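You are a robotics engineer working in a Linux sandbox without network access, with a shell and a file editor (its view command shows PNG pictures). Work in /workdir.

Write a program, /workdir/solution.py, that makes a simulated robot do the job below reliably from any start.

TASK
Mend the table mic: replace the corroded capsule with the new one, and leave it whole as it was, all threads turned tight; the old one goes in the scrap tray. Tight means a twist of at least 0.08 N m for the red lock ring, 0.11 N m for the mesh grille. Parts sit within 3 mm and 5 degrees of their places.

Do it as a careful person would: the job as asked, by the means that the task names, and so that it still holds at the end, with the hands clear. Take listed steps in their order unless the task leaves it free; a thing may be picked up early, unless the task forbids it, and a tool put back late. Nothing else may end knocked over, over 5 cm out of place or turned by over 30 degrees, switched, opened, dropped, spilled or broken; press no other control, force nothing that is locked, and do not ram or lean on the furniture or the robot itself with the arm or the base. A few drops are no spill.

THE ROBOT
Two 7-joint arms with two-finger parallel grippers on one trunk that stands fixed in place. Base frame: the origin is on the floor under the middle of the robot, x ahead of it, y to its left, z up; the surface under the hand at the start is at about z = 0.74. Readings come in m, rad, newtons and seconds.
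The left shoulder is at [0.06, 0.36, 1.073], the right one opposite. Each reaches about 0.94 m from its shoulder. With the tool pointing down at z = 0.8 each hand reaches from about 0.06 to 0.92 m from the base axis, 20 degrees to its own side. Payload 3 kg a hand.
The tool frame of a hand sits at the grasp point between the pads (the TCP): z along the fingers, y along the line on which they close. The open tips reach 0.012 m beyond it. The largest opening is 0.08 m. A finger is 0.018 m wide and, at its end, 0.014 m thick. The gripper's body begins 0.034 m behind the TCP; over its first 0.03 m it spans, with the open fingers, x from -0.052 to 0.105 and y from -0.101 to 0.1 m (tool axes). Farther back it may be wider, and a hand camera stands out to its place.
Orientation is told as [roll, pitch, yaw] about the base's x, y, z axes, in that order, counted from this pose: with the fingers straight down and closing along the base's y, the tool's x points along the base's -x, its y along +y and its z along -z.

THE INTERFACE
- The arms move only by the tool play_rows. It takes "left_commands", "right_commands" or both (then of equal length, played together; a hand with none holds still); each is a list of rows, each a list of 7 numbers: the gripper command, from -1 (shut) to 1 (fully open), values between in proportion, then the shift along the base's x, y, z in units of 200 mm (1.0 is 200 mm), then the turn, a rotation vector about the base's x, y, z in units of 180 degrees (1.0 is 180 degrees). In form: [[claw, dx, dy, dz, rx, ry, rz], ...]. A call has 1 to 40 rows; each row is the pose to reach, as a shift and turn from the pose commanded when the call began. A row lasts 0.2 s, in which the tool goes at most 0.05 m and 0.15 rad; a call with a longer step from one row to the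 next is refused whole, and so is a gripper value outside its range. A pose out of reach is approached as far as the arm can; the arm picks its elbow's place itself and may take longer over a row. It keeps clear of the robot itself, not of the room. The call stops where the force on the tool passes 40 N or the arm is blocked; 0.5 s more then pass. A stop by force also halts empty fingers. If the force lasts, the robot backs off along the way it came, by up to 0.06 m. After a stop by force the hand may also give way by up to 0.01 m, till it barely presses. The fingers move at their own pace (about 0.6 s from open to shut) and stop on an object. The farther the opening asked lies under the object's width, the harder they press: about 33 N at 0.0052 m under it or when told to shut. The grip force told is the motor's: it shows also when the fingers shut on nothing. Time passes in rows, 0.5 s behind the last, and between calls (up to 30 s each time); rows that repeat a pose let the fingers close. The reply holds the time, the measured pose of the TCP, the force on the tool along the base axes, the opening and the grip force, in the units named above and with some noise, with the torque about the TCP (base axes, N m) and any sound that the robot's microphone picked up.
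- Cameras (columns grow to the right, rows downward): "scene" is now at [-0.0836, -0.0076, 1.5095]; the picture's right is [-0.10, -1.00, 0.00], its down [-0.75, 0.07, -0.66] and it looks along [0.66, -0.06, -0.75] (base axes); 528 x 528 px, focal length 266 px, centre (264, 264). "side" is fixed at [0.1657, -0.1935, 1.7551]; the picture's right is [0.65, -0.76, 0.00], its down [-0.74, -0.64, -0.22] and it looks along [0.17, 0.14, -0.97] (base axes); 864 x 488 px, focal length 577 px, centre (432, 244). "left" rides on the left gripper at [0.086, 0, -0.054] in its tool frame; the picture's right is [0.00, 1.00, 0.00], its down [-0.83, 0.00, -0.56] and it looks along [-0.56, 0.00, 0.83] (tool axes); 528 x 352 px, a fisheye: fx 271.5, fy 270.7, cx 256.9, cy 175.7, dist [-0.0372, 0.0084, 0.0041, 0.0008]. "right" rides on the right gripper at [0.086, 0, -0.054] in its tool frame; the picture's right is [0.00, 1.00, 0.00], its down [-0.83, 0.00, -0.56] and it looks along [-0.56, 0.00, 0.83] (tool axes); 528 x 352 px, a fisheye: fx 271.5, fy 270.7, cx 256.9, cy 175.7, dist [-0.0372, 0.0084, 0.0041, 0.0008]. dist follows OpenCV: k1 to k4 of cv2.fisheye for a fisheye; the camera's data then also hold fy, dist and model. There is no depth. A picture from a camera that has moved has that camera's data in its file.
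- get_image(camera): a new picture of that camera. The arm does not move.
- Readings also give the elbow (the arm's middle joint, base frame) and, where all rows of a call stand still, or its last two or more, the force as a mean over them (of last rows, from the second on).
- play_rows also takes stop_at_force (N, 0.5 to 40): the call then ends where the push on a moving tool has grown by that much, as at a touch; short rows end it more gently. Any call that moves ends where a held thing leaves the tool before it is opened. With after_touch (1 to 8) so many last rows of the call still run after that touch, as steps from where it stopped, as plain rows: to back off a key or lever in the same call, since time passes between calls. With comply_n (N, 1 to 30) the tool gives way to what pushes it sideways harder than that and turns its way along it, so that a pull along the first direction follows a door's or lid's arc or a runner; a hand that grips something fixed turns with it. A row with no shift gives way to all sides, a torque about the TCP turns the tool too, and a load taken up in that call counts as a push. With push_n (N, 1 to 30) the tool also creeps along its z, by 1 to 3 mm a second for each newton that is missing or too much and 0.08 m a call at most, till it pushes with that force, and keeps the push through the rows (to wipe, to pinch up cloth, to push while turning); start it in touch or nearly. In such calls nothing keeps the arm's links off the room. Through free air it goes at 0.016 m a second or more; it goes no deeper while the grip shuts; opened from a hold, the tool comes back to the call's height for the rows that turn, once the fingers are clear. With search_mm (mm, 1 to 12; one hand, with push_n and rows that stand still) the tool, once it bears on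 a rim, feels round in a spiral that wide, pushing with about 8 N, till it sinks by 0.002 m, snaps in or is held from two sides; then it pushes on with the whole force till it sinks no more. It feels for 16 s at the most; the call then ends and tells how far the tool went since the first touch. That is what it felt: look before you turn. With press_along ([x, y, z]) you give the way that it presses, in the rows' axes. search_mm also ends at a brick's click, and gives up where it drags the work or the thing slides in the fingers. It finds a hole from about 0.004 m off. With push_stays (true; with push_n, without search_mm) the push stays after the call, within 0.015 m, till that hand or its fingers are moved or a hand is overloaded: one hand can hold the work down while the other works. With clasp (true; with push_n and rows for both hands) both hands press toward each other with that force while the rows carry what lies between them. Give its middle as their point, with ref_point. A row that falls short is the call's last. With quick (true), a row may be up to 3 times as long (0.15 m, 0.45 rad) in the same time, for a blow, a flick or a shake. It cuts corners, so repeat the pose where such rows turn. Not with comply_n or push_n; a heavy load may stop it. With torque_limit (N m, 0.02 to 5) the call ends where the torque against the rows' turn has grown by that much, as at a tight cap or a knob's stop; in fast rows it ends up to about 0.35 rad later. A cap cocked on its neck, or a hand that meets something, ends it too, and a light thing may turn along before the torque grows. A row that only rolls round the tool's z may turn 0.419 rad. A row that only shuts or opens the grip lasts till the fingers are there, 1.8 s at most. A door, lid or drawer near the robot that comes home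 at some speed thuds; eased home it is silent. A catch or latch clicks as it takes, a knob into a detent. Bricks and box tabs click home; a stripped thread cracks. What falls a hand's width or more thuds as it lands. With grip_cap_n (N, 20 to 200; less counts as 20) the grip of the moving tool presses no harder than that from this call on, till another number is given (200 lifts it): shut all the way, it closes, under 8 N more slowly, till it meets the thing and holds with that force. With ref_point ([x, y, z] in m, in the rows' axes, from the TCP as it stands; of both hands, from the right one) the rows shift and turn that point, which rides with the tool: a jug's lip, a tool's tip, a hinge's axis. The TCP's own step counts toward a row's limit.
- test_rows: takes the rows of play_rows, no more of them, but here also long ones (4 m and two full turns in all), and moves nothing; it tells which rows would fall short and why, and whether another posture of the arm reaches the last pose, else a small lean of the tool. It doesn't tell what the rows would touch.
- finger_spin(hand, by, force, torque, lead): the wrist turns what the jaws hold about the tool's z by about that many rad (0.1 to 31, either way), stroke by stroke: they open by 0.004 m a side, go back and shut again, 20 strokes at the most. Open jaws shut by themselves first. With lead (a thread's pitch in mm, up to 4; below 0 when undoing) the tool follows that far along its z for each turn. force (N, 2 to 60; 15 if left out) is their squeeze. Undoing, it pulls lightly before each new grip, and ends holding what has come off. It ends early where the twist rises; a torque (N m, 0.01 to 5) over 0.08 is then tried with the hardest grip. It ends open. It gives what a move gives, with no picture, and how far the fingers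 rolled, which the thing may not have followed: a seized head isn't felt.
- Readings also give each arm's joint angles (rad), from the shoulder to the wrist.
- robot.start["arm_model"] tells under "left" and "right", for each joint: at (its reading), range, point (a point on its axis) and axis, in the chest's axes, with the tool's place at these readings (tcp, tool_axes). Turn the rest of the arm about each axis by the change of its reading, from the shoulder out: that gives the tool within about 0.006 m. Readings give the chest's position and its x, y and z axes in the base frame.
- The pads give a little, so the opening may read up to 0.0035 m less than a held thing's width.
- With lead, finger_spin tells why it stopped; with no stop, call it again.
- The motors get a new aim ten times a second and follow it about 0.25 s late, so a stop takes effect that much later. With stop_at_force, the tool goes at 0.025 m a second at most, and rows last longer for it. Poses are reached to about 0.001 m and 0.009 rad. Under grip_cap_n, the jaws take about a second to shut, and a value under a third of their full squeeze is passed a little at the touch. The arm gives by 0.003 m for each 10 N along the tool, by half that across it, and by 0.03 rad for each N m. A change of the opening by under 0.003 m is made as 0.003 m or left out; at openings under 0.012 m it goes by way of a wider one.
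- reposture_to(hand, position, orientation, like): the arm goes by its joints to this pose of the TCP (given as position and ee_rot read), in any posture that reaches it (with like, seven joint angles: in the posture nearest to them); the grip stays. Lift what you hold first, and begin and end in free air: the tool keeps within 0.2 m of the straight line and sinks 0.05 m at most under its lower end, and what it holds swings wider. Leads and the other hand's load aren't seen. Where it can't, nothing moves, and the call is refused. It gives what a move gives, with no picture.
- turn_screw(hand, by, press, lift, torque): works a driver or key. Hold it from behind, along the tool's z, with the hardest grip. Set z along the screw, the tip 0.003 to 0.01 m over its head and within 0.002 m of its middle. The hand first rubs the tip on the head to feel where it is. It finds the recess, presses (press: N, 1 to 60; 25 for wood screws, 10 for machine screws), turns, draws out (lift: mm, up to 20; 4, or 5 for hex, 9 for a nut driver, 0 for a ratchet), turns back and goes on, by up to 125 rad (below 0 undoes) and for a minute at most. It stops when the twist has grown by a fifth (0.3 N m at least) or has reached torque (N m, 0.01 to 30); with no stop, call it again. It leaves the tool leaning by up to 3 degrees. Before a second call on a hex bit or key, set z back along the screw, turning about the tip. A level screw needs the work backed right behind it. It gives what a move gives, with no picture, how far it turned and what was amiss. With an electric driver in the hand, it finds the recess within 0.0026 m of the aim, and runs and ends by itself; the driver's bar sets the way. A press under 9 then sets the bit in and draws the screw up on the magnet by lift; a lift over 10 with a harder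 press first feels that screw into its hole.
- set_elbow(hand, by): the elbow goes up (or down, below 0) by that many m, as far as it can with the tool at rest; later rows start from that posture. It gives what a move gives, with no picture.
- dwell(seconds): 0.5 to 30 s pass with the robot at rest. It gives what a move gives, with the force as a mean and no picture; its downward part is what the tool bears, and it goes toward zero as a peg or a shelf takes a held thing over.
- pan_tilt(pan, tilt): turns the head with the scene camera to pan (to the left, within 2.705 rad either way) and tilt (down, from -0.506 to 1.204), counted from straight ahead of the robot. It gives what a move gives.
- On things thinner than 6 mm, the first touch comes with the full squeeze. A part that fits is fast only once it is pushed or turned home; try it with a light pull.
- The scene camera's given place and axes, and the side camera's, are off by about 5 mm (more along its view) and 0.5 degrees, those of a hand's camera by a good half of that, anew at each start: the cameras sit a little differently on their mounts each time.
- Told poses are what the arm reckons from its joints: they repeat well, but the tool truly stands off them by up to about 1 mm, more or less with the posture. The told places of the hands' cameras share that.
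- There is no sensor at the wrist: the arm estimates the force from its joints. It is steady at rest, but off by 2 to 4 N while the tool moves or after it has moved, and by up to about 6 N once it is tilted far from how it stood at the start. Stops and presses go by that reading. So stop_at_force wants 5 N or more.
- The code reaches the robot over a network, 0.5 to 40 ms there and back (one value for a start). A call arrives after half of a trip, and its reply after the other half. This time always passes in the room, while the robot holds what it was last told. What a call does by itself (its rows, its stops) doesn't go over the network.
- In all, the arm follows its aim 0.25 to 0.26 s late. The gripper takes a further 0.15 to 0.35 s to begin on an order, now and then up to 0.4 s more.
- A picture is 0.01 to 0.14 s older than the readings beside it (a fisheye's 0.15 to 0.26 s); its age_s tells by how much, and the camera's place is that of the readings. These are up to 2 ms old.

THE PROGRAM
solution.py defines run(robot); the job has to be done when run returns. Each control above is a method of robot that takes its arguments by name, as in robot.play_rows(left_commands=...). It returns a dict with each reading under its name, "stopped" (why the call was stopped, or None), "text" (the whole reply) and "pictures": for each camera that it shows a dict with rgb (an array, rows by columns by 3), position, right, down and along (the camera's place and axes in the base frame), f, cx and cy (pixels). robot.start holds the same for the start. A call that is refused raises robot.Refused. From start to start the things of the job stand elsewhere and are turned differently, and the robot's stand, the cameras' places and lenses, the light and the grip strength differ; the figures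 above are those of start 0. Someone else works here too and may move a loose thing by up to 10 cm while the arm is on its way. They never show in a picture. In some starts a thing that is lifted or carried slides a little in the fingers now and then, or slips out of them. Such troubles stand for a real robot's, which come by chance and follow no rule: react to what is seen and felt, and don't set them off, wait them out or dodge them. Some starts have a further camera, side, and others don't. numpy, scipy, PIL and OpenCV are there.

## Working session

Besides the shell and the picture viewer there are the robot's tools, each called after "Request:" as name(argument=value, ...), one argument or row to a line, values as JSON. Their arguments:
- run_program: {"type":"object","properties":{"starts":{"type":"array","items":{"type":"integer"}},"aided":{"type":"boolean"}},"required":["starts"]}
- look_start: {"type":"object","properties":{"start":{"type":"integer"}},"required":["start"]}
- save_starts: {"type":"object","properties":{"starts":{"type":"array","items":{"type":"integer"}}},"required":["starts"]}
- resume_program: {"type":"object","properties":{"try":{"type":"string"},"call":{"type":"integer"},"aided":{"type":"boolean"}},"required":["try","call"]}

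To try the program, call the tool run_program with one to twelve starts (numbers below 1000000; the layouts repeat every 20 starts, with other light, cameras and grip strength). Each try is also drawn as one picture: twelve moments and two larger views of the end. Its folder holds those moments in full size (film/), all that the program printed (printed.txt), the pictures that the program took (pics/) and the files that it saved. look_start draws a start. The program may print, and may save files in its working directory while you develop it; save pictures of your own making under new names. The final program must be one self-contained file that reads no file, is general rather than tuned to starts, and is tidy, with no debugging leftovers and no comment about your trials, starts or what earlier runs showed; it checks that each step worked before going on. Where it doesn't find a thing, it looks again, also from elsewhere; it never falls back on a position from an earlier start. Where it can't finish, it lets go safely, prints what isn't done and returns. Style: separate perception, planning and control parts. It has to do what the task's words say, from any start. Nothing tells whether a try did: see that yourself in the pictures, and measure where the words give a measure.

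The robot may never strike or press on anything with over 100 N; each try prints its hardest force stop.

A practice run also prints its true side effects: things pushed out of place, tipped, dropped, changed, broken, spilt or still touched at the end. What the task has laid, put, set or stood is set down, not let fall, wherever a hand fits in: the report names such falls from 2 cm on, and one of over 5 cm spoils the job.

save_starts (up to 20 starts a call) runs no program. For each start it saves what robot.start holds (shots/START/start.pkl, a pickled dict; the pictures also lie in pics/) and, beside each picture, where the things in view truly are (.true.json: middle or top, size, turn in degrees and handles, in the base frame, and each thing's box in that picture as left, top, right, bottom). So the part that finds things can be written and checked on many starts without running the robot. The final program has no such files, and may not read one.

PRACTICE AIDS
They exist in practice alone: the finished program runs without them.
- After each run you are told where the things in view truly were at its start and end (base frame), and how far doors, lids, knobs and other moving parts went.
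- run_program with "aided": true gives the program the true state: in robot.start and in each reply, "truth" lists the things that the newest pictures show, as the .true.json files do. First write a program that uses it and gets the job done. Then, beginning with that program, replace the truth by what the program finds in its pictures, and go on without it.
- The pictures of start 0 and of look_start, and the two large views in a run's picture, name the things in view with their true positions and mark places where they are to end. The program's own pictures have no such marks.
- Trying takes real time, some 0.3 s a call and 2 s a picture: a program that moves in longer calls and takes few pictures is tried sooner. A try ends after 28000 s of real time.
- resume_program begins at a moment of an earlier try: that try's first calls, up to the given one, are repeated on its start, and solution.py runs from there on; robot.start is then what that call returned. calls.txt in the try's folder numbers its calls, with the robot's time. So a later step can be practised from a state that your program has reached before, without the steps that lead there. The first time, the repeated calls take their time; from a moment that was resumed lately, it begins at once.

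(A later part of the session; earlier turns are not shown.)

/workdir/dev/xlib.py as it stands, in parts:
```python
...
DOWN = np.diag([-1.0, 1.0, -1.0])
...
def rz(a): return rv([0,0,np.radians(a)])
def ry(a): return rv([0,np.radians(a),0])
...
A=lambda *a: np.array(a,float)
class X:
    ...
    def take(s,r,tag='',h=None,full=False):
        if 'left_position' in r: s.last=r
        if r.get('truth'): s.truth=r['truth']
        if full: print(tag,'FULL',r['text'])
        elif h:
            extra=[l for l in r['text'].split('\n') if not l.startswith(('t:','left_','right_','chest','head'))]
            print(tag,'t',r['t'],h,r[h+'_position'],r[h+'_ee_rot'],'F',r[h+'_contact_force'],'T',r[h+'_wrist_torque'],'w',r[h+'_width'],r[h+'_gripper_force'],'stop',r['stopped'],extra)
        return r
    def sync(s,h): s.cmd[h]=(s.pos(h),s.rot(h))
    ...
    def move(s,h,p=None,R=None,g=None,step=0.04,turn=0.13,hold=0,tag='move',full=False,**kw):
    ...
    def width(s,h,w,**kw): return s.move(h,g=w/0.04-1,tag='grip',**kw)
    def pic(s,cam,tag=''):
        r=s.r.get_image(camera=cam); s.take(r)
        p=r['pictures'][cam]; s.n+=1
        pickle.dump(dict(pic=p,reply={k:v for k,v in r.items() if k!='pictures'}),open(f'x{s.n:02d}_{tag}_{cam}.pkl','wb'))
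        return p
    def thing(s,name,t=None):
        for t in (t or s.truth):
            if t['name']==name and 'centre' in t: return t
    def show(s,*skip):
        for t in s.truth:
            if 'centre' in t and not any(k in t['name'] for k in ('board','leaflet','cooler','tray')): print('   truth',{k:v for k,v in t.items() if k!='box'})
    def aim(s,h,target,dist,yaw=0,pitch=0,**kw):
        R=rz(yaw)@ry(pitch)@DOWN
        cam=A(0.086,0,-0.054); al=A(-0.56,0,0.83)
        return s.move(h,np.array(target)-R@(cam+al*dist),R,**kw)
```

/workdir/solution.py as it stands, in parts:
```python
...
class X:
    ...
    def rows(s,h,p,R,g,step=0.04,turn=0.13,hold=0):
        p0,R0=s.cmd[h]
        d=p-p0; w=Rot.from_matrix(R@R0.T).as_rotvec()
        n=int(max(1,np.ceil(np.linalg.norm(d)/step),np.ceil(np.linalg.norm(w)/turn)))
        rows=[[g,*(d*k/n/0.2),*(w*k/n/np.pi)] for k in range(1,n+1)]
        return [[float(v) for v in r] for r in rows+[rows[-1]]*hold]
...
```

```bash
cd /workdir/runs/002_start0; ls . pics film; cat printed.txt | cut -c1-250 | sed -n 2,30p; cat calls.txt | cut -c1-150 | head -8
cat > /workdir/dev/mont.py <<'EOF'
import sys,cv2,numpy as np,pickle,glob
def load(f):
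    if f.endswith('.pkl'): return pickle.load(open(f,'rb'))['pic']['rgb'][...,::-1].copy()
    return cv2.imread(f)
def mont(fs,out,cols=2,scale=1.5,crop=None):
    ims=[]
    for f in fs:
        im=load(f) if isinstance(f,str) else f
        if crop: im=im[crop[1]:crop[3],crop[0]:crop[2]]
        im=cv2.resize(im,None,fx=scale,fy=scale,interpolation=cv2.INTER_CUBIC if scale>1 else cv2.INTER_AREA)
        if isinstance(f,str): cv2.putText(im,f.split('/')[-1][:-4],(4,14),0,0.5,(0,255,255),1)
        ims.append(im)
    H=max(i.shape[0] for i in ims);W=max(i.shape[1] for i in ims)
    ims=[cv2.copyMakeBorder(i,0,H-i.shape[0],0,W-i.shape[1],0) for i in ims]
    while len(ims)%cols: ims.append(np.zeros_like(ims[0]))
    cv2.imwrite(out,np.vstack([np.hstack(ims[i:i+cols]) for i in range(0,len(ims),cols)]))
if __name__=='__main__':
    a=sys.argv[1:]; crop=None
    if a[2].startswith('c='): crop=[int(v) for v in a.pop(2)[2:].split(',')]
    mont(a[2:],'/workdir/pics/m.png',int(a[0]),float(a[1]),crop)
EOF
python3 /workdir/dev/mont.py 2 1.7 x*.pkl
```

```text
.:
calls.txt
film
film.png
pics
printed.txt
solution.py
x01_cap_right.pkl
x02_cap_right.pkl
x03_holder_right.pkl
x04_holder_right.pkl
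x05_mic_right.pkl
x06_leaf_left.pkl
x07_leaf_left.pkl
x08_leaf_left.pkl

film:
00_0s.png
01_0s.png
02_6s.png
03_6s.png
04_11s.png
05_11s.png
06_18s.png
07_18s.png
08_22s.png
09_22s.png
10_22s.png
11_22s.png

pics:
000_left.json
000_left.png
000_right.json
000_right.png
000_scene.json
000_scene.png
000_side.json
000_side.png
003_right.json
003_right.png
006_right.json
006_right.png
009_right.json
009_right.png
012_right.json
012_right.png
015_right.json
015_right.png
019_left.json
019_left.png
021_left.json
021_left.png
023_left.json
023_left.png
024_scene.json
024_scene.png
move FULL t: 1.8
left_position: [0.4492, 0.2505, 1.0996]
left_ee_rot: [-0.002, 0.002, -0.002]
left_contact_force: [-1.5, -2.6, 0.1]
left_wrist_torque: [0.34, -0.16, 0.09]
left_width: 0.08
left_gripper_force: 0.0
left_joint angles: [0.41, -0.466, -0.124, 2.464, -0.058, 1.141, 0.321]
left_elbow: [0.001, 0.3969, 1.3917]
right_position: [0.434, -0.3071, 1.0965]
right_ee_rot: [0.002, 0.005, -0.002]
right_contact_force: [1.3, -0.3, -1.7]
right_wrist_torque: [0.0, 0.16, 0.11]
right_width: 0.08
right_gripper_force: 0.0
right_joint angles: [0.047, -0.548, 0.084, 2.538, 0.049, 1.155, 0.099]
right_elbow: [-0.0348, -0.3578, 1.3859]
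left joints allow a turn about the tool's z of: [4.887, -1.92]
chest position: [0.0001, -0.0004, 1.0729]
chest axes: [[1.0, 0.0001, -0.0001], [-0.0001, 1.0, 0.0003], [0.0001, -0.0003, 1.0]]
head pan, tilt: [-0.096, 0.846]
move t 4.0 right [0.3568, -0.2315, 0.8228] [0.014, 0.008, -0.016] F [8.4, -0.8, 3.7] T [0.53, 0.77, -0.45] w 0.08 0.1 stop None ["right joints allow a turn about the tool's z of: [1.571, -4.014]"]
move t 6.4 right [0.35, -0.2257, 0.8219] [0.004, 0.005, 1.047] F [1.2, 2.0, 1.8] T [-0.08, 0.29, 0.18] w 0.08 0.1 stop None ["right joints allow a turn about the tool's z of: [2.618, -2.967]"]
move t 7.5 right [0.3491, -0.2259, 0.9225] [-0.002, 0.0, 1.049] F [0.8, 0.2, -1.2] T [-0.28, 0.3, -0.07] w 0.08 0.1 stop None ["right joints allow a turn about the tool's z of: [3.491, -3.84]"]
move t 9.9 right [0.4776, -0.2756, 0.822] [0.0, 0.003, 0.0] F [0.5, 1.8, 0.2] T [-0.21, 0.05, 0.05] w 0.08 0.1 stop None ["right joints allow a turn about the tool's z of: [1.92, -4.538]"]
move t 11.4 right [0.5065, -0.275, 0.8309] [0.003, 0.522, 0.002] F [-0.4, 1.8, -0.5] T [-0.33, 0.24, 0.1] w 0.08 0.1 stop None ["right joints allow a turn about the tool's z of: [2.094, -4.538]"]
move t 13.0 right [0.4194, -0.245, 0.9998] [0.004, -0.005, 0.0] F [0.0, 0.4, -0.8] T [-0.04, 0.05, -0.12] w 0.08 0.0 stop None ["right joints allow a turn about the tool's z of: [2.618, -4.712]"]
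move t 14.3 right [0.3106, -0.1451, 0.955] [-0.002, -0.005, 0.0] F [0.9, 0.7, 1.1] T [0.02, 0.06, 0.3] w 0.08 0.0 stop None ["right joints allow a turn about the tool's z of: [2.094, -5.061]"]
move t 16.3 right [0.4002, -0.3497, 1.0502] [0.007, 0.0, 0.001] F [0.1, 1.2, -0.7] T [-0.09, 0.19, 0.05] w 0.08 0.1 stop None ["right joints allow a turn about the tool's z of: [2.967, -4.538]"]
1 1.8 s play_rows
2 4.0 s play_rows
3 4.0 s get_image
4 6.4 s play_rows
5 6.4 s get_image
6 7.5 s play_rows
7 9.9 s play_rows
8 9.9 s get_image
```

View /workdir/pics/m.png

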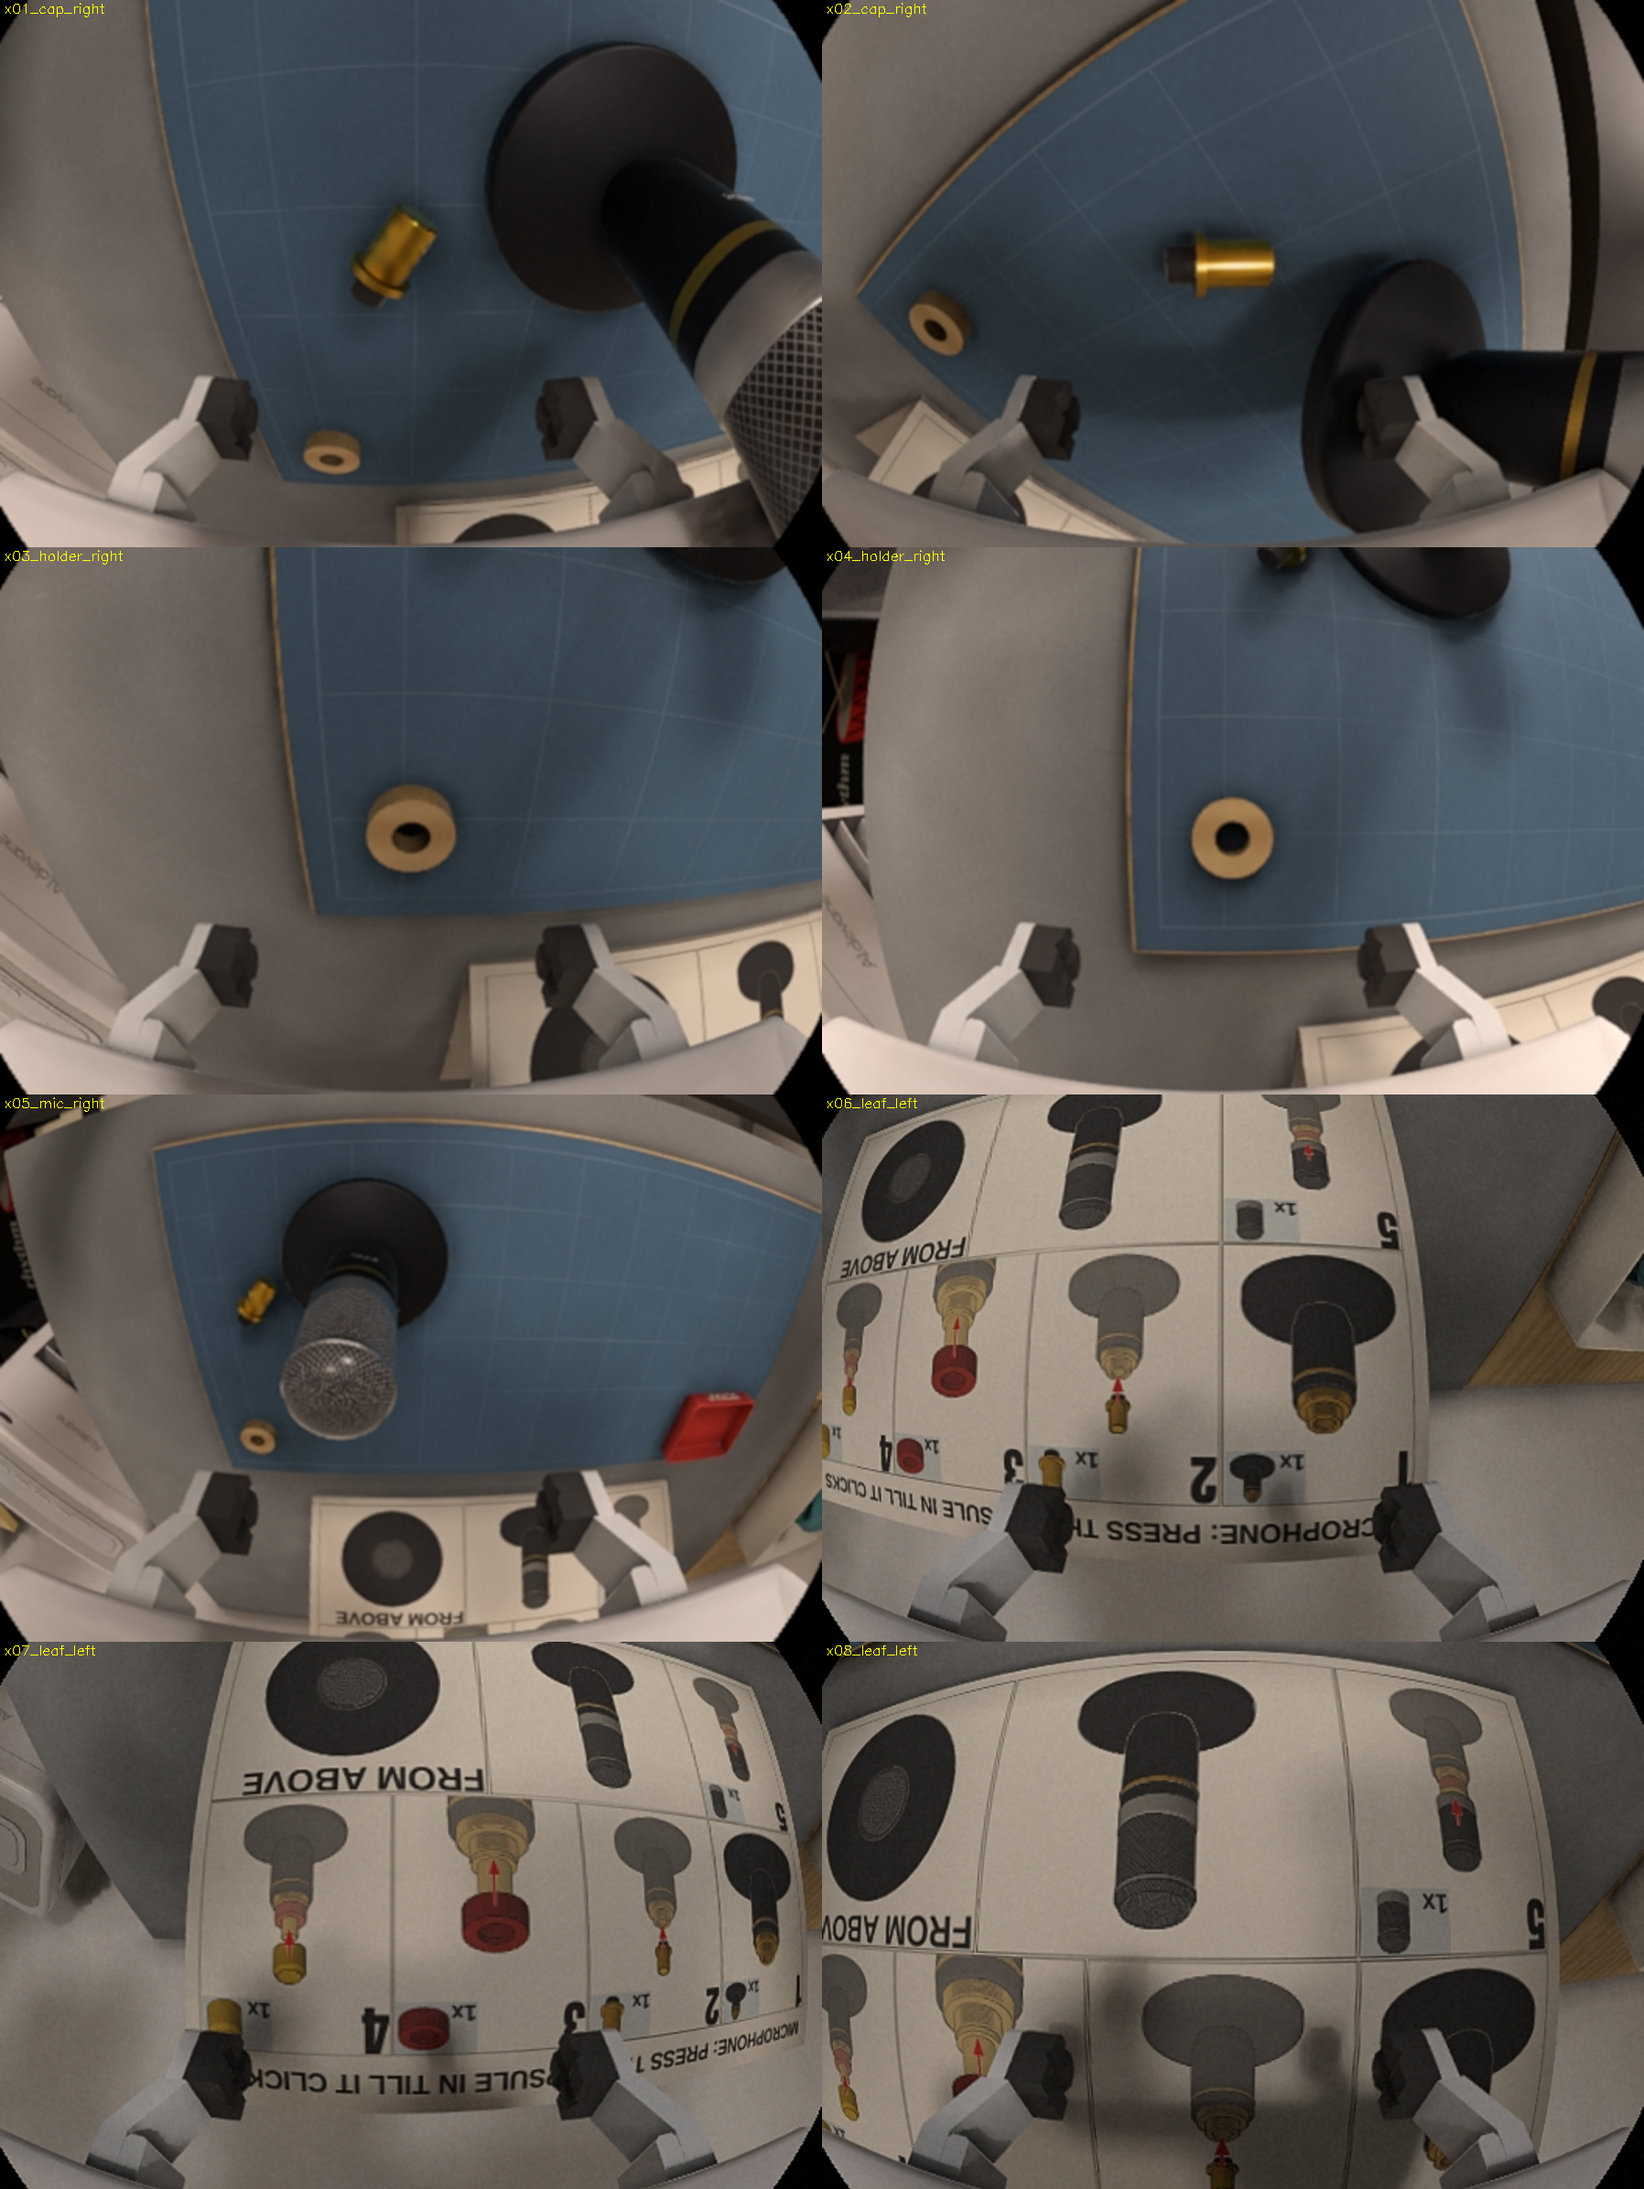

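```bash
cd /workdir/dev; cat > e2.py <<'EOF'
def run(robot):
    x=X(robot); x.show()
    m=A(*x.thing('mesh grille')['centre'])
    x.move('left',A(0.40,0.25,1.05),DOWN)
    x.move('right',A(m[0],m[1],0.96),DOWN)
    R=rz(-90)@ry(-15)@DOWN
    x.aim('left',A(m[0],m[1],0.84),0.30,yaw=-90,pitch=-35); x.pic('left','side')
    x.move('right',A(m[0],m[1],0.883),DOWN,hold=2)
    x.pic('left','side'); x.pic('right','pre')
    r=x.take(robot.finger_spin(hand='right',by=-6.0,force=25,lead=-1.5),'spin','right',full=True); x.sync('right')
    x.pic('left','side'); x.show()
    r=x.take(robot.finger_spin(hand='right',by=-20.0,force=25,lead=-1.5),'spin','right'); x.sync('right')
    x.pic('left','side'); x.show()
EOF
cat xlib.py e2.py > ../solution.py
```

```text
(no output)
```

Request:
run_program(
  starts=[2],
  aided=true,
)

```text
start 2: the program ran to its end; ended at 102 s after 11 calls; force stops 0; side effects: mic grille is still touched; picture: runs/003_start2/film.png
truly, at the start (base frame, m): new capsule middle [0.414, -0.297, 0.76], turned 146.0 degrees; mesh grille middle [0.32, -0.145, 0.868], turned -90.0 degrees; scrap tray top [0.475, 0.185, 0.753], turned -90.0 degrees; blue project board middle [0.38, -0.025, 0.75], turned -90.0 degrees; scrap tray middle [0.475, 0.185, 0.76], turned -90.0 degrees; table mic middle [0.32, -0.145, 0.8], turned -90.0 degrees; microphone leaflet middle [0.675, -0.025, 0.873], turned -90.0 degrees
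truly, at the end (base frame, m): new capsule middle [0.415, -0.296, 0.76], turned 96.0 degrees; mesh grille middle [0.32, -0.145, 0.876], turned 4.0 degrees; scrap tray top [0.475, 0.185, 0.753], turned -90.0 degrees; table mic middle [0.32, -0.145, 0.8], turned -90.0 degrees; blue project board middle [0.38, -0.025, 0.75], turned -90.0 degrees; scrap tray middle [0.475, 0.185, 0.76], turned -90.0 degrees; microphone leaflet middle [0.675, -0.025, 0.873], turned -90.0 degrees
 stop None ["right joints allow a turn about the tool's z of: [2.094, -5.061]"]
move t 7.4 left [0.3205, 0.0339, 0.9526] [0.002, -0.609, -1.576] F [0.7, -0.4, 1.3] T [0.05, 0.06, -0.14] w 0.08 0.0 stop None ["left joints allow a turn about the tool's z of: [3.665, -3.84]"]
move t 8.7 right [0.3192, -0.1453, 0.8831] [0.0, 0.0, 0.0] F [0.1, 2.3, -0.5] T [-0.19, 0.0, 0.05] w 0.08 0.0 stop None ["right joints allow a turn about the tool's z of: [2.094, -5.061]"]
spin FULL t: 35.0
left_position: [0.3202, 0.0339, 0.9527]
left_ee_rot: [0.0, -0.611, -1.572]
left_contact_force: [1.5, 0.3, -0.1]
left_mean force: [1.49, 0.35, -0.06]
left_wrist_torque: [-0.09, 0.15, -0.24]
left_width: 0.08
left_gripper_force: 0.0
left_joint angles: [1.791, -0.496, -1.023, 2.908, 0.311, 0.077, -1.143]
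left_elbow: [0.153, 0.4538, 1.371]
right_position: [0.32, -0.1448, 0.8844]
right_ee_rot: [0.0, 0.0, 2.861]
right_contact_force: [-0.1, 2.6, 0.0]
right_mean force: [-0.19, 2.61, -0.02]
right_wrist_torque: [-0.3, 0.11, 0.0]
right_width: 0.0668
right_gripper_force: 0.1
right_joint angles: [1.077, -0.257, -0.45, 2.916, -0.244, 0.471, -2.0]
right_elbow: [0.088, -0.3842, 1.398]
chest position: [-0.0001, 0.0, 1.0729]
chest axes: [[1.0, 0.0, 0.0], [0.0, 1.0, 0.0], [0.0, 0.0, 1.0]]
head pan, tilt: [-0.131, 0.934]
fingers rolled: -6.004
strokes: 3
   truth {'name': 'new capsule', 'centre': [0.415, -0.296, 0.76], 'size': [0.023, 0.023, 0.036], 'yaw': 96.0, 'tilt': 98, 'foot_top_z': [0.744, 0.775]}
   truth {'name': 'mesh grille', 'centre': [0.32, -0.145, 0.869], 'size': [0.044, 0.044, 0.068], 'yaw': -106.0, 'tilt': 0, 'foot_top_z': [0.835, 0.903]}
   truth {'name': 'table mic', 'centre': [0.32, -0.145, 0.8], 'size': [0.11, 0.11, 0.103], 'yaw': -90.0, 'tilt': 0, 'foot_top_z': [0.749, 0.852]}
spin t 102.3 right [0.3199, -0.1454, 0.8925] [0.011, 0.002, -1.506] F [-1.0, 0.8, -1.1] T [-0.09, -0.02, -0.01] w 0.0437 20.9 stop it has come off its thread and is still held ['fingers rolled: -14.486', 'strokes: 6', 'stopped: it has come off its thread and is still held']
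   truth {'name': 'new capsule', 'centre': [0.415, -0.296, 0.76], 'size': [0.023, 0.023, 0.036], 'yaw': 96.0, 'tilt': 98, 'foot_top_z': [0.744, 0.775]}
   truth {'name': 'mesh grille', 'centre': [0.32, -0.145, 0.876], 'size': [0.044, 0.044, 0.068], 'yaw': 4.0, 'tilt': 0, 'foot_top_z': [0.842, 0.91]}
   truth {'name': 'table mic', 'centre': [0.32, -0.145, 0.8], 'size': [0.11, 0.11, 0.103], 'yaw': -90.0, 'tilt': 0, 'foot_top_z': [0.749, 0.852]}
```

```bash
cd /workdir/runs/003_start2; python3 /workdir/dev/mont.py 2 1.4 x0[2-5]*.pkl; cat calls.txt
```

```text
1 1.8 s play_rows
2 4.3 s play_rows
3 7.4 s play_rows
4 7.4 s get_image
5 8.7 s play_rows
6 8.7 s get_image
7 8.7 s get_image
8 35.0 s finger_spin
9 35.0 s get_image
10 102.3 s finger_spin
11 102.4 s get_image
```

View /workdir/pics/m.png

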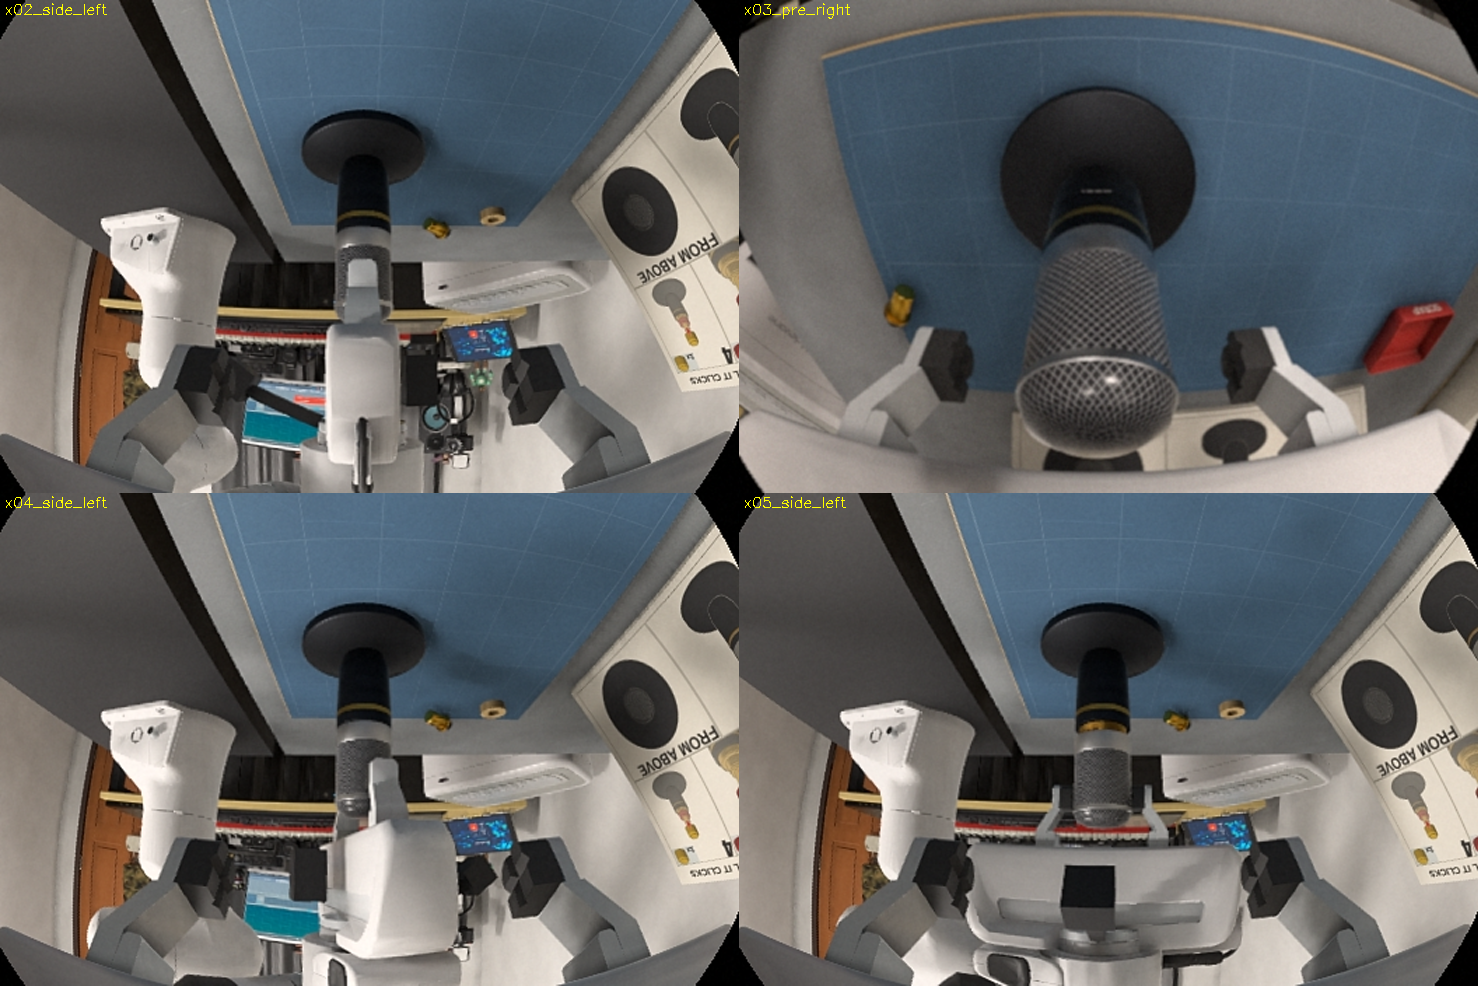

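```bash
cd /workdir/dev; cat > e3.py <<'EOF'
def run(robot):
    x=X(robot); x.show(); x.grip['right']=-1
    m=A(0.32,-0.145,0)
    x.move('right',A(m[0],m[1],0.97),rz(-86)@DOWN,step=0.01,grip_cap_n=25); x.pic('left','lifted');x.show()
    x.move('right',R=DOWN)
    x.move('right',A(m[0]+0.14,m[1]+0.06,0.97),DOWN)
    x.move('right',A(m[0]+0.14,m[1]+0.06,0.81),DOWN)
    x.move('right',A(m[0]+0.14,m[1]+0.06,0.79),DOWN,step=0.002,stop_at_force=6)
    x.width('right',0.08,hold=3)
    x.move('right',A(m[0]+0.14,m[1]+0.06,0.95),DOWN)
    x.move('right',A(m[0],m[1],0.95),DOWN)
    x.pic('left','open'); x.show()
    x.move('right',A(m[0],m[1],0.90),DOWN,hold=1)
    x.pic('right','open'); x.show()
EOF
cat xlib.py e3.py > ../solution.py
```

```text
(no output)
```

Request:
resume_program(
  try="003_start2",
  call=11,
  aided=true,
)

```text
start 2: the program ran to its end; ended at 113 s after 12 calls; force stops 1, the hardest at 44 N; side effects: none; picture: runs/004_start2/film.png
truly, at the start (base frame, m): new capsule middle [0.414, -0.297, 0.76], turned 146.0 degrees; mesh grille middle [0.32, -0.145, 0.868], turned -90.0 degrees; scrap tray top [0.475, 0.185, 0.753], turned -90.0 degrees; blue project board middle [0.38, -0.025, 0.75], turned -90.0 degrees; scrap tray middle [0.475, 0.185, 0.76], turned -90.0 degrees; table mic middle [0.32, -0.145, 0.8], turned -90.0 degrees; microphone leaflet middle [0.675, -0.025, 0.873], turned -90.0 degrees
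truly, at the end (base frame, m): new capsule middle [0.415, -0.296, 0.76], turned 96.0 degrees; mesh grille middle [0.32, -0.145, 0.871], turned 67.0 degrees; scrap tray top [0.475, 0.185, 0.753], turned -90.0 degrees; table mic middle [0.32, -0.145, 0.8], turned -90.0 degrees; blue project board middle [0.38, -0.025, 0.75], turned -90.0 degrees; scrap tray middle [0.475, 0.185, 0.76], turned -90.0 degrees; microphone leaflet middle [0.675, -0.025, 0.873], turned -90.0 degrees
] [-0.002, -0.011, -0.993] F [1.1, 3.0, -1.0] T [-0.35, 0.06, 0.06] w 0.08 0.5 stop None ["right joints allow a turn about the tool's z of: [5.76, 0.0]"]
move t 111.2 right [0.3342, -0.1324, 0.9318] [-0.003, -0.012, -0.993] F [-1.5, 1.5, -0.1] T [-0.21, -0.23, 0.05] w 0.08 0.2 stop None ['right hand out of reach, approached as far as the arm can: row 1 (row 1: joint 2, 7 at its end (1 is at the shoulder); short by 0.016 m and 0.122 rad)', "right joints allow a turn about the tool's z of: [5.76, 0.0]"]
move t 112.2 right [0.2952, -0.1464, 0.9455] [0.042, -0.007, -0.991] F [-0.7, 1.8, -1.1] T [-0.32, 0.06, -0.05] w 0.0798 0.1 stop stopped in row 3 (right hand): the force on the tool passed its limit at 44 N (the readings are from after the stop); the commanded pose is now the measured one ["right hand out of reach, approached as far as the arm can: row 2 (row 2: the arm would meet the robot's body; short by 0.015 m and 0.0 rad)", "right joints allow a turn about the tool's z of: [6.283, 0.0]", 'stops so far: 1, the hardest at 44 N', 'stopped in row 3 (right hand): the force on the tool passed its limit at 44 N (the readings are from after the stop); the commanded pose is now the measured one']
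   truth {'name': 'new capsule', 'centre': [0.415, -0.296, 0.76], 'size': [0.023, 0.023, 0.036], 'yaw': 96.0, 'tilt': 98, 'foot_top_z': [0.744, 0.775]}
   truth {'name': 'mesh grille', 'centre': [0.32, -0.145, 0.871], 'size': [0.044, 0.044, 0.068], 'yaw': 67.0, 'tilt': 0, 'foot_top_z': [0.837, 0.905]}
   truth {'name': 'table mic', 'centre': [0.32, -0.145, 0.8], 'size': [0.11, 0.11, 0.103], 'yaw': -90.0, 'tilt': 0, 'foot_top_z': [0.749, 0.852]}
move t 112.9 right [0.297, -0.1449, 0.9431] [0.038, -0.007, -0.955] F [0.1, 0.9, -1.3] T [-0.12, 0.2, 0.03] w 0.0798 0.1 stop None ['right hand out of reach, approached as far as the arm can: row 1 (row 1: joint 2, 7 at its end (1 is at the shoulder); short by 0.005 m and 0.087 rad)', "right joints allow a turn about the tool's z of: [6.283, 0.0]", 'stops so far: 1, the hardest at 44 N']
   truth {'name': 'new capsule', 'centre': [0.415, -0.296, 0.76], 'size': [0.023, 0.023, 0.036], 'yaw': 96.0, 'tilt': 98, 'foot_top_z': [0.744, 0.775]}
   truth {'name': 'mesh grille', 'centre': [0.32, -0.145, 0.871], 'size': [0.044, 0.044, 0.068], 'yaw': 67.0, 'tilt': 0, 'foot_top_z': [0.837, 0.905]}
   truth {'name': 'table mic', 'centre': [0.32, -0.145, 0.8], 'size': [0.11, 0.11, 0.103], 'yaw': -90.0, 'tilt': 0, 'foot_top_z': [0.749, 0.852]}
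```

```bash
cd /workdir/runs/004_start2; grep -v truth printed.txt | cut -c1-420 | head -9; cat calls.txt | tail -14; python3 - <<'EOF'
import pickle
d=pickle.load(open('/workdir/runs/003_start2/x05_side_left.pkl','rb'))['reply']
print({k:v for k,v in d.items() if k!='truth'})
EOF
```

```text
move t 104.5 right [0.32, -0.1453, 0.9704] [0.002, -0.001, -1.499] F [-1.1, 1.1, -1.4] T [-0.19, 0.03, -0.12] w 0.0437 22.0 stop None ["right joints allow a turn about the tool's z of: [6.283, -0.349]"]
move t 106.1 right [0.3189, -0.1441, 0.9703] [0.002, -0.005, -0.976] F [0.1, 0.6, -1.9] T [-0.08, 0.04, -0.02] w 0.0437 21.1 stop None ['right hand out of reach, approached as far as the arm can: row 5 (row 5: joint 2, 7 at its end (1 is at the shoulder); short by 0.001 m and 0.105 rad)', "right joints allow a turn about the tool's z of: [6.283, 0.0]"]
move t 106.8 right [0.3352, -0.1349, 0.9708] [0.002, -0.005, -0.985] F [-1.3, 1.1, -2.7] T [-0.11, -0.16, 0.02] w 0.0437 21.6 stop None ['right hand out of reach, approached as far as the arm can: row 1 (row 1: joint 2, 7 at its end (1 is at the shoulder); short by 0.02 m and 0.017 rad)', "right joints allow a turn about the tool's z of: [6.283, 0.0]"]
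move t 107.7 right [0.3338, -0.1328, 0.9321] [-0.005, -0.011, -0.995] F [0.5, 1.2, 3.1] T [-0.36, 0.08, 0.17] w 0.0437 21.4 stop None ['right hand out of reach, approached as far as the arm can: row 2 (row 2: joint 2, 7 at its end (1 is at the shoulder); short by 0.04 m and 0.017 rad)', "right joints allow a turn about the tool's z of: [5.76, 0.0]"]
move t 108.8 right [0.334, -0.1327, 0.9322] [-0.003, -0.011, -0.993] F [0.0, 2.8, 1.7] T [-0.31, -0.03, 0.05] w 0.0437 21.8 stop stopped in row 3 (right hand): the force on the tool changed by as much as was asked; the commanded pose now lies on the row's line, as far along as the tool got ["right joints allow a turn about the tool's z of: [5.76, 0.0]", "stopped in row 3 (right hand): the force on the tool changed by
grip t 110.5 right [0.3339, -0.1336, 0.9317] [-0.002, -0.011, -0.993] F [1.1, 3.0, -1.0] T [-0.35, 0.06, 0.06] w 0.08 0.5 stop None ["right joints allow a turn about the tool's z of: [5.76, 0.0]"]
move t 111.2 right [0.3342, -0.1324, 0.9318] [-0.003, -0.012, -0.993] F [-1.5, 1.5, -0.1] T [-0.21, -0.23, 0.05] w 0.08 0.2 stop None ['right hand out of reach, approached as far as the arm can: row 1 (row 1: joint 2, 7 at its end (1 is at the shoulder); short by 0.016 m and 0.122 rad)', "right joints allow a turn about the tool's z of: [5.76, 0.0]"]
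move t 112.2 right [0.2952, -0.1464, 0.9455] [0.042, -0.007, -0.991] F [-0.7, 1.8, -1.1] T [-0.32, 0.06, -0.05] w 0.0798 0.1 stop stopped in row 3 (right hand): the force on the tool passed its limit at 44 N (the readings are from after the stop); the commanded pose is now the measured one ["right hand out of reach, approached as far as the arm can: row 2 (row 2: the arm would meet the robot's body; short by 0.015 m 
move t 112.9 right [0.297, -0.1449, 0.9431] [0.038, -0.007, -0.955] F [0.1, 0.9, -1.3] T [-0.12, 0.2, 0.03] w 0.0798 0.1 stop None ['right hand out of reach, approached as far as the arm can: row 1 (row 1: joint 2, 7 at its end (1 is at the shoulder); short by 0.005 m and 0.087 rad)', "right joints allow a turn about the tool's z of: [6.283, 0.0]", 'stops so far: 1, the hardest at 44 N']
10 102.3 s finger_spin
11 102.4 s get_image
12 104.5 s play_rows
13 104.5 s get_image
14 106.1 s play_rows
15 106.8 s play_rows
16 107.7 s play_rows
17 108.8 s play_rows
18 110.5 s play_rows
19 111.2 s play_rows
20 112.2 s play_rows
21 112.2 s get_image
22 112.9 s play_rows
23 112.9 s get_image
{'stopped': None, 'text': 'taken', 'taken': ''}
```

View /workdir/runs/004_start2/film.png

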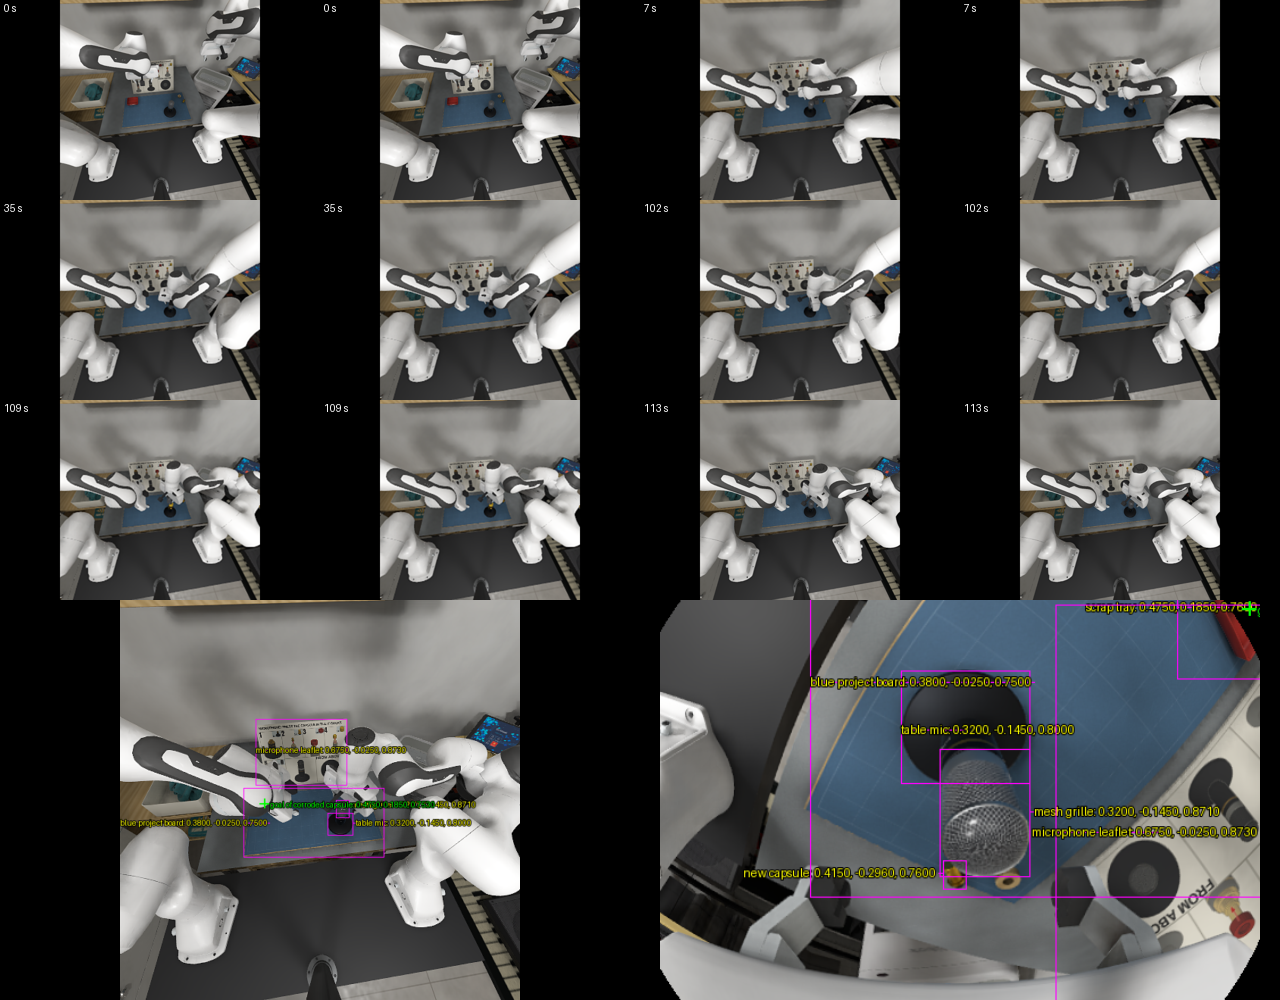

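```bash
cd /workdir/dev; cat > xlib.py <<'EOF'
import numpy as np, cv2, pickle, time
from scipy.spatial.transform import Rotation as Rot
DOWN = np.diag([-1.0, 1.0, -1.0])
def rv(v): return Rot.from_rotvec(v).as_matrix()
def rz(a): return rv([0,0,np.radians(a)])
def ry(a): return rv([0,np.radians(a),0])
def rx(a): return rv([np.radians(a),0,0])
A=lambda *a: np.array(a,float)
def ori(o): return rz(o[0])@ry(o[1])@rx(o[2])@DOWN
class X:
    def __init__(s, robot):
        s.r=robot; s.last=robot.start; s.truth=robot.start.get('truth'); s.n=0
        if 'left_position' not in s.last: s.last=robot.dwell(seconds=0.5)
        s.grip={'left':1.0,'right':1.0}; s.cmd={}
        for h in ('left','right'): s.sync(h)
    def pos(s,h): return np.array(s.last[h+'_position'])
    def rot(s,h): return Rot.from_euler('xyz',s.last[h+'_ee_rot']).as_matrix()@DOWN
    def ypr(s,h):
        r,p,y=s.last[h+'_ee_rot']; P=s.pos(h); sh=0.36 if h=='left' else -0.36
        g=np.arctan2(P[1]-sh,P[0]-0.06)-s.last[h+'_joint angles'][6]
        y+=2*np.pi*np.round((g-y)/2/np.pi)
        return np.degrees([y,p,r])
    def take(s,r,tag='',h=None,full=False):
        if 'left_position' in r: s.last=r
        if r.get('truth'): s.truth=r['truth']
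        if full: print(tag,'FULL',r['text'])
        elif h:
            extra=[l[:150] for l in r['text'].split('\n') if not l.startswith(('t:','left_','right_','chest','head')) and 'allow a turn' not in l]
            print(tag,r['t'],h[0],r[h+'_position'],np.round(s.ypr(h),1),'F',r.get(h+'_mean force',r[h+'_contact_force']),'T',r[h+'_wrist_torque'],'w',r[h+'_width'],r[h+'_gripper_force'],extra or '')
        return r
    def sync(s,h): s.cmd[h]=(s.pos(h),s.ypr(h))
    def path(s,h,p,o,step,turn):
        p0,o0=s.cmd[h]
        n=int(max(1,np.ceil(np.linalg.norm(p-p0)/step),np.ceil(np.radians(np.linalg.norm(o-o0))/turn)))
        return [(p0+(p-p0)*k/n,o0+(o-o0)*k/n) for k in range(1,n+1)]
    def play(s,h,pts,tag='',full=False,**kw):
        while pts:
            p0,o0=s.cmd[h]; R0=ori(o0); rows=[]; prev=np.zeros(3)
            for p,o,g in pts[:40]:
                w=Rot.from_matrix(ori(o)@R0.T).as_rotvec()
                if np.linalg.norm(w-prev)>2: 
                    w=w*(1-2*np.pi/np.linalg.norm(w))
                prev=w
                rows.append([float(v) for v in (g,*((p-p0)/0.2),*(w/np.pi))])
            r=s.take(s.r.play_rows(**{h+'_commands':rows},**kw),tag,h,full)
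            if r['stopped'] or 'push_n' in kw or 'comply_n' in kw or 'out of reach' in r['text']: s.sync(h); return r
            s.cmd[h]=pts[:40][-1][:2]; pts=pts[40:]
        return r
    def move(s,h,p=None,o=None,g=None,step=0.04,turn=0.13,hold=0,tag='move',**kw):
        p=s.cmd[h][0] if p is None else np.array(p,float); o=s.cmd[h][1] if o is None else np.array((list(np.atleast_1d(o))+[0,0])[:3],float)
        if g is not None: s.grip[h]=g
        pts=[(a,b,s.grip[h]) for a,b in s.path(h,p,o,step,turn)]
        return s.play(h,pts+pts[-1:]*hold,tag,**kw)
    def rel(s,h,d,**kw): return s.move(h,s.cmd[h][0]+np.array(d,float),**kw)
    def z(s,h,z,**kw): return s.move(h,[*s.cmd[h][0][:2],z],**kw)
    def width(s,h,w,**kw): return s.move(h,g=w/0.04-1,tag='grip',**kw)
    def roll(s,h,yaw,turn=0.4,**kw): return s.move(h,o=[yaw,*s.cmd[h][1][1:]],turn=turn,tag='roll',**kw)
    def pic(s,cam,tag=''):
        r=s.r.get_image(camera=cam); s.take(r)
        p=r['pictures'][cam]; s.n+=1
        pickle.dump(dict(pic=p,truth=r.get('truth'),reply={k:v for k,v in s.last.items() if k!='pictures'}),open(f'x{s.n:02d}_{tag}_{cam}.pkl','wb'))
        return p
    def thing(s,name,t=None):
        for t in (t or s.truth):
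            if name in t['name'] and 'centre' in t: return t
    def show(s,*only):
        for t in s.truth:
            if 'centre' in t and not any(k in t['name'] for k in ('board','leaflet','cooler','tray')) and (not only or any(k in t['name'] for k in only)): print('   truth',*[v for k,v in t.items() if k!='box'])
    def aim(s,h,target,dist,yaw=0,pitch=0,**kw):
        R=ori([yaw,pitch,0])
        cam=A(0.086,0,-0.054); al=A(-0.56,0,0.83)
        return s.move(h,np.array(target)-R@(cam+al*dist),[yaw,pitch,0],**kw)
EOF
cat > e3.py <<'EOF'
def run(robot):
    x=X(robot); x.show(); R='right'
    m=A(*x.thing('mesh grille')['centre'])
    x.move('left',A(0.40,0.25,1.05),0)
    x.move(R,A(m[0],m[1],0.96),0)
    x.aim('left',A(m[0],m[1],0.84),0.30,yaw=-90,pitch=-35)
    x.move(R,A(m[0],m[1],0.883),0,hold=2)
    for k in range(8):
        x.width(R,0,hold=1)
        if k==0:
            for a in (2,4,6,9,12,20): x.roll(R,a,hold=2)
            x.pic('left','s'); x.show('grille','table')
        x.roll(R,170,hold=2)
        print(x.last['right_joint angles'])
        x.pic('left','s'); x.show('grille','table')
        if k<7:
            x.width(R,0.056); x.roll(R,0)
    x.z(R,0.90,step=0.002,stop_at_force=6)
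    x.z(R,0.97); x.pic('left','lifted');x.show()
    x.move(R,A(m[0]+0.14,m[1]+0.06,0.97),0)
    x.z(R,0.81)
    x.z(R,0.79,step=0.002,stop_at_force=6)
    x.width(R,0.08)
    x.z(R,0.95)
    x.move(R,A(m[0],m[1],0.95),0)
    x.pic('left','open'); x.show()
    x.move(R,A(m[0],m[1],0.90),0,hold=1)
    x.pic(R,'open'); x.show()
EOF
cat xlib.py e3.py > ../solution.py
```

```text
(no output)
```

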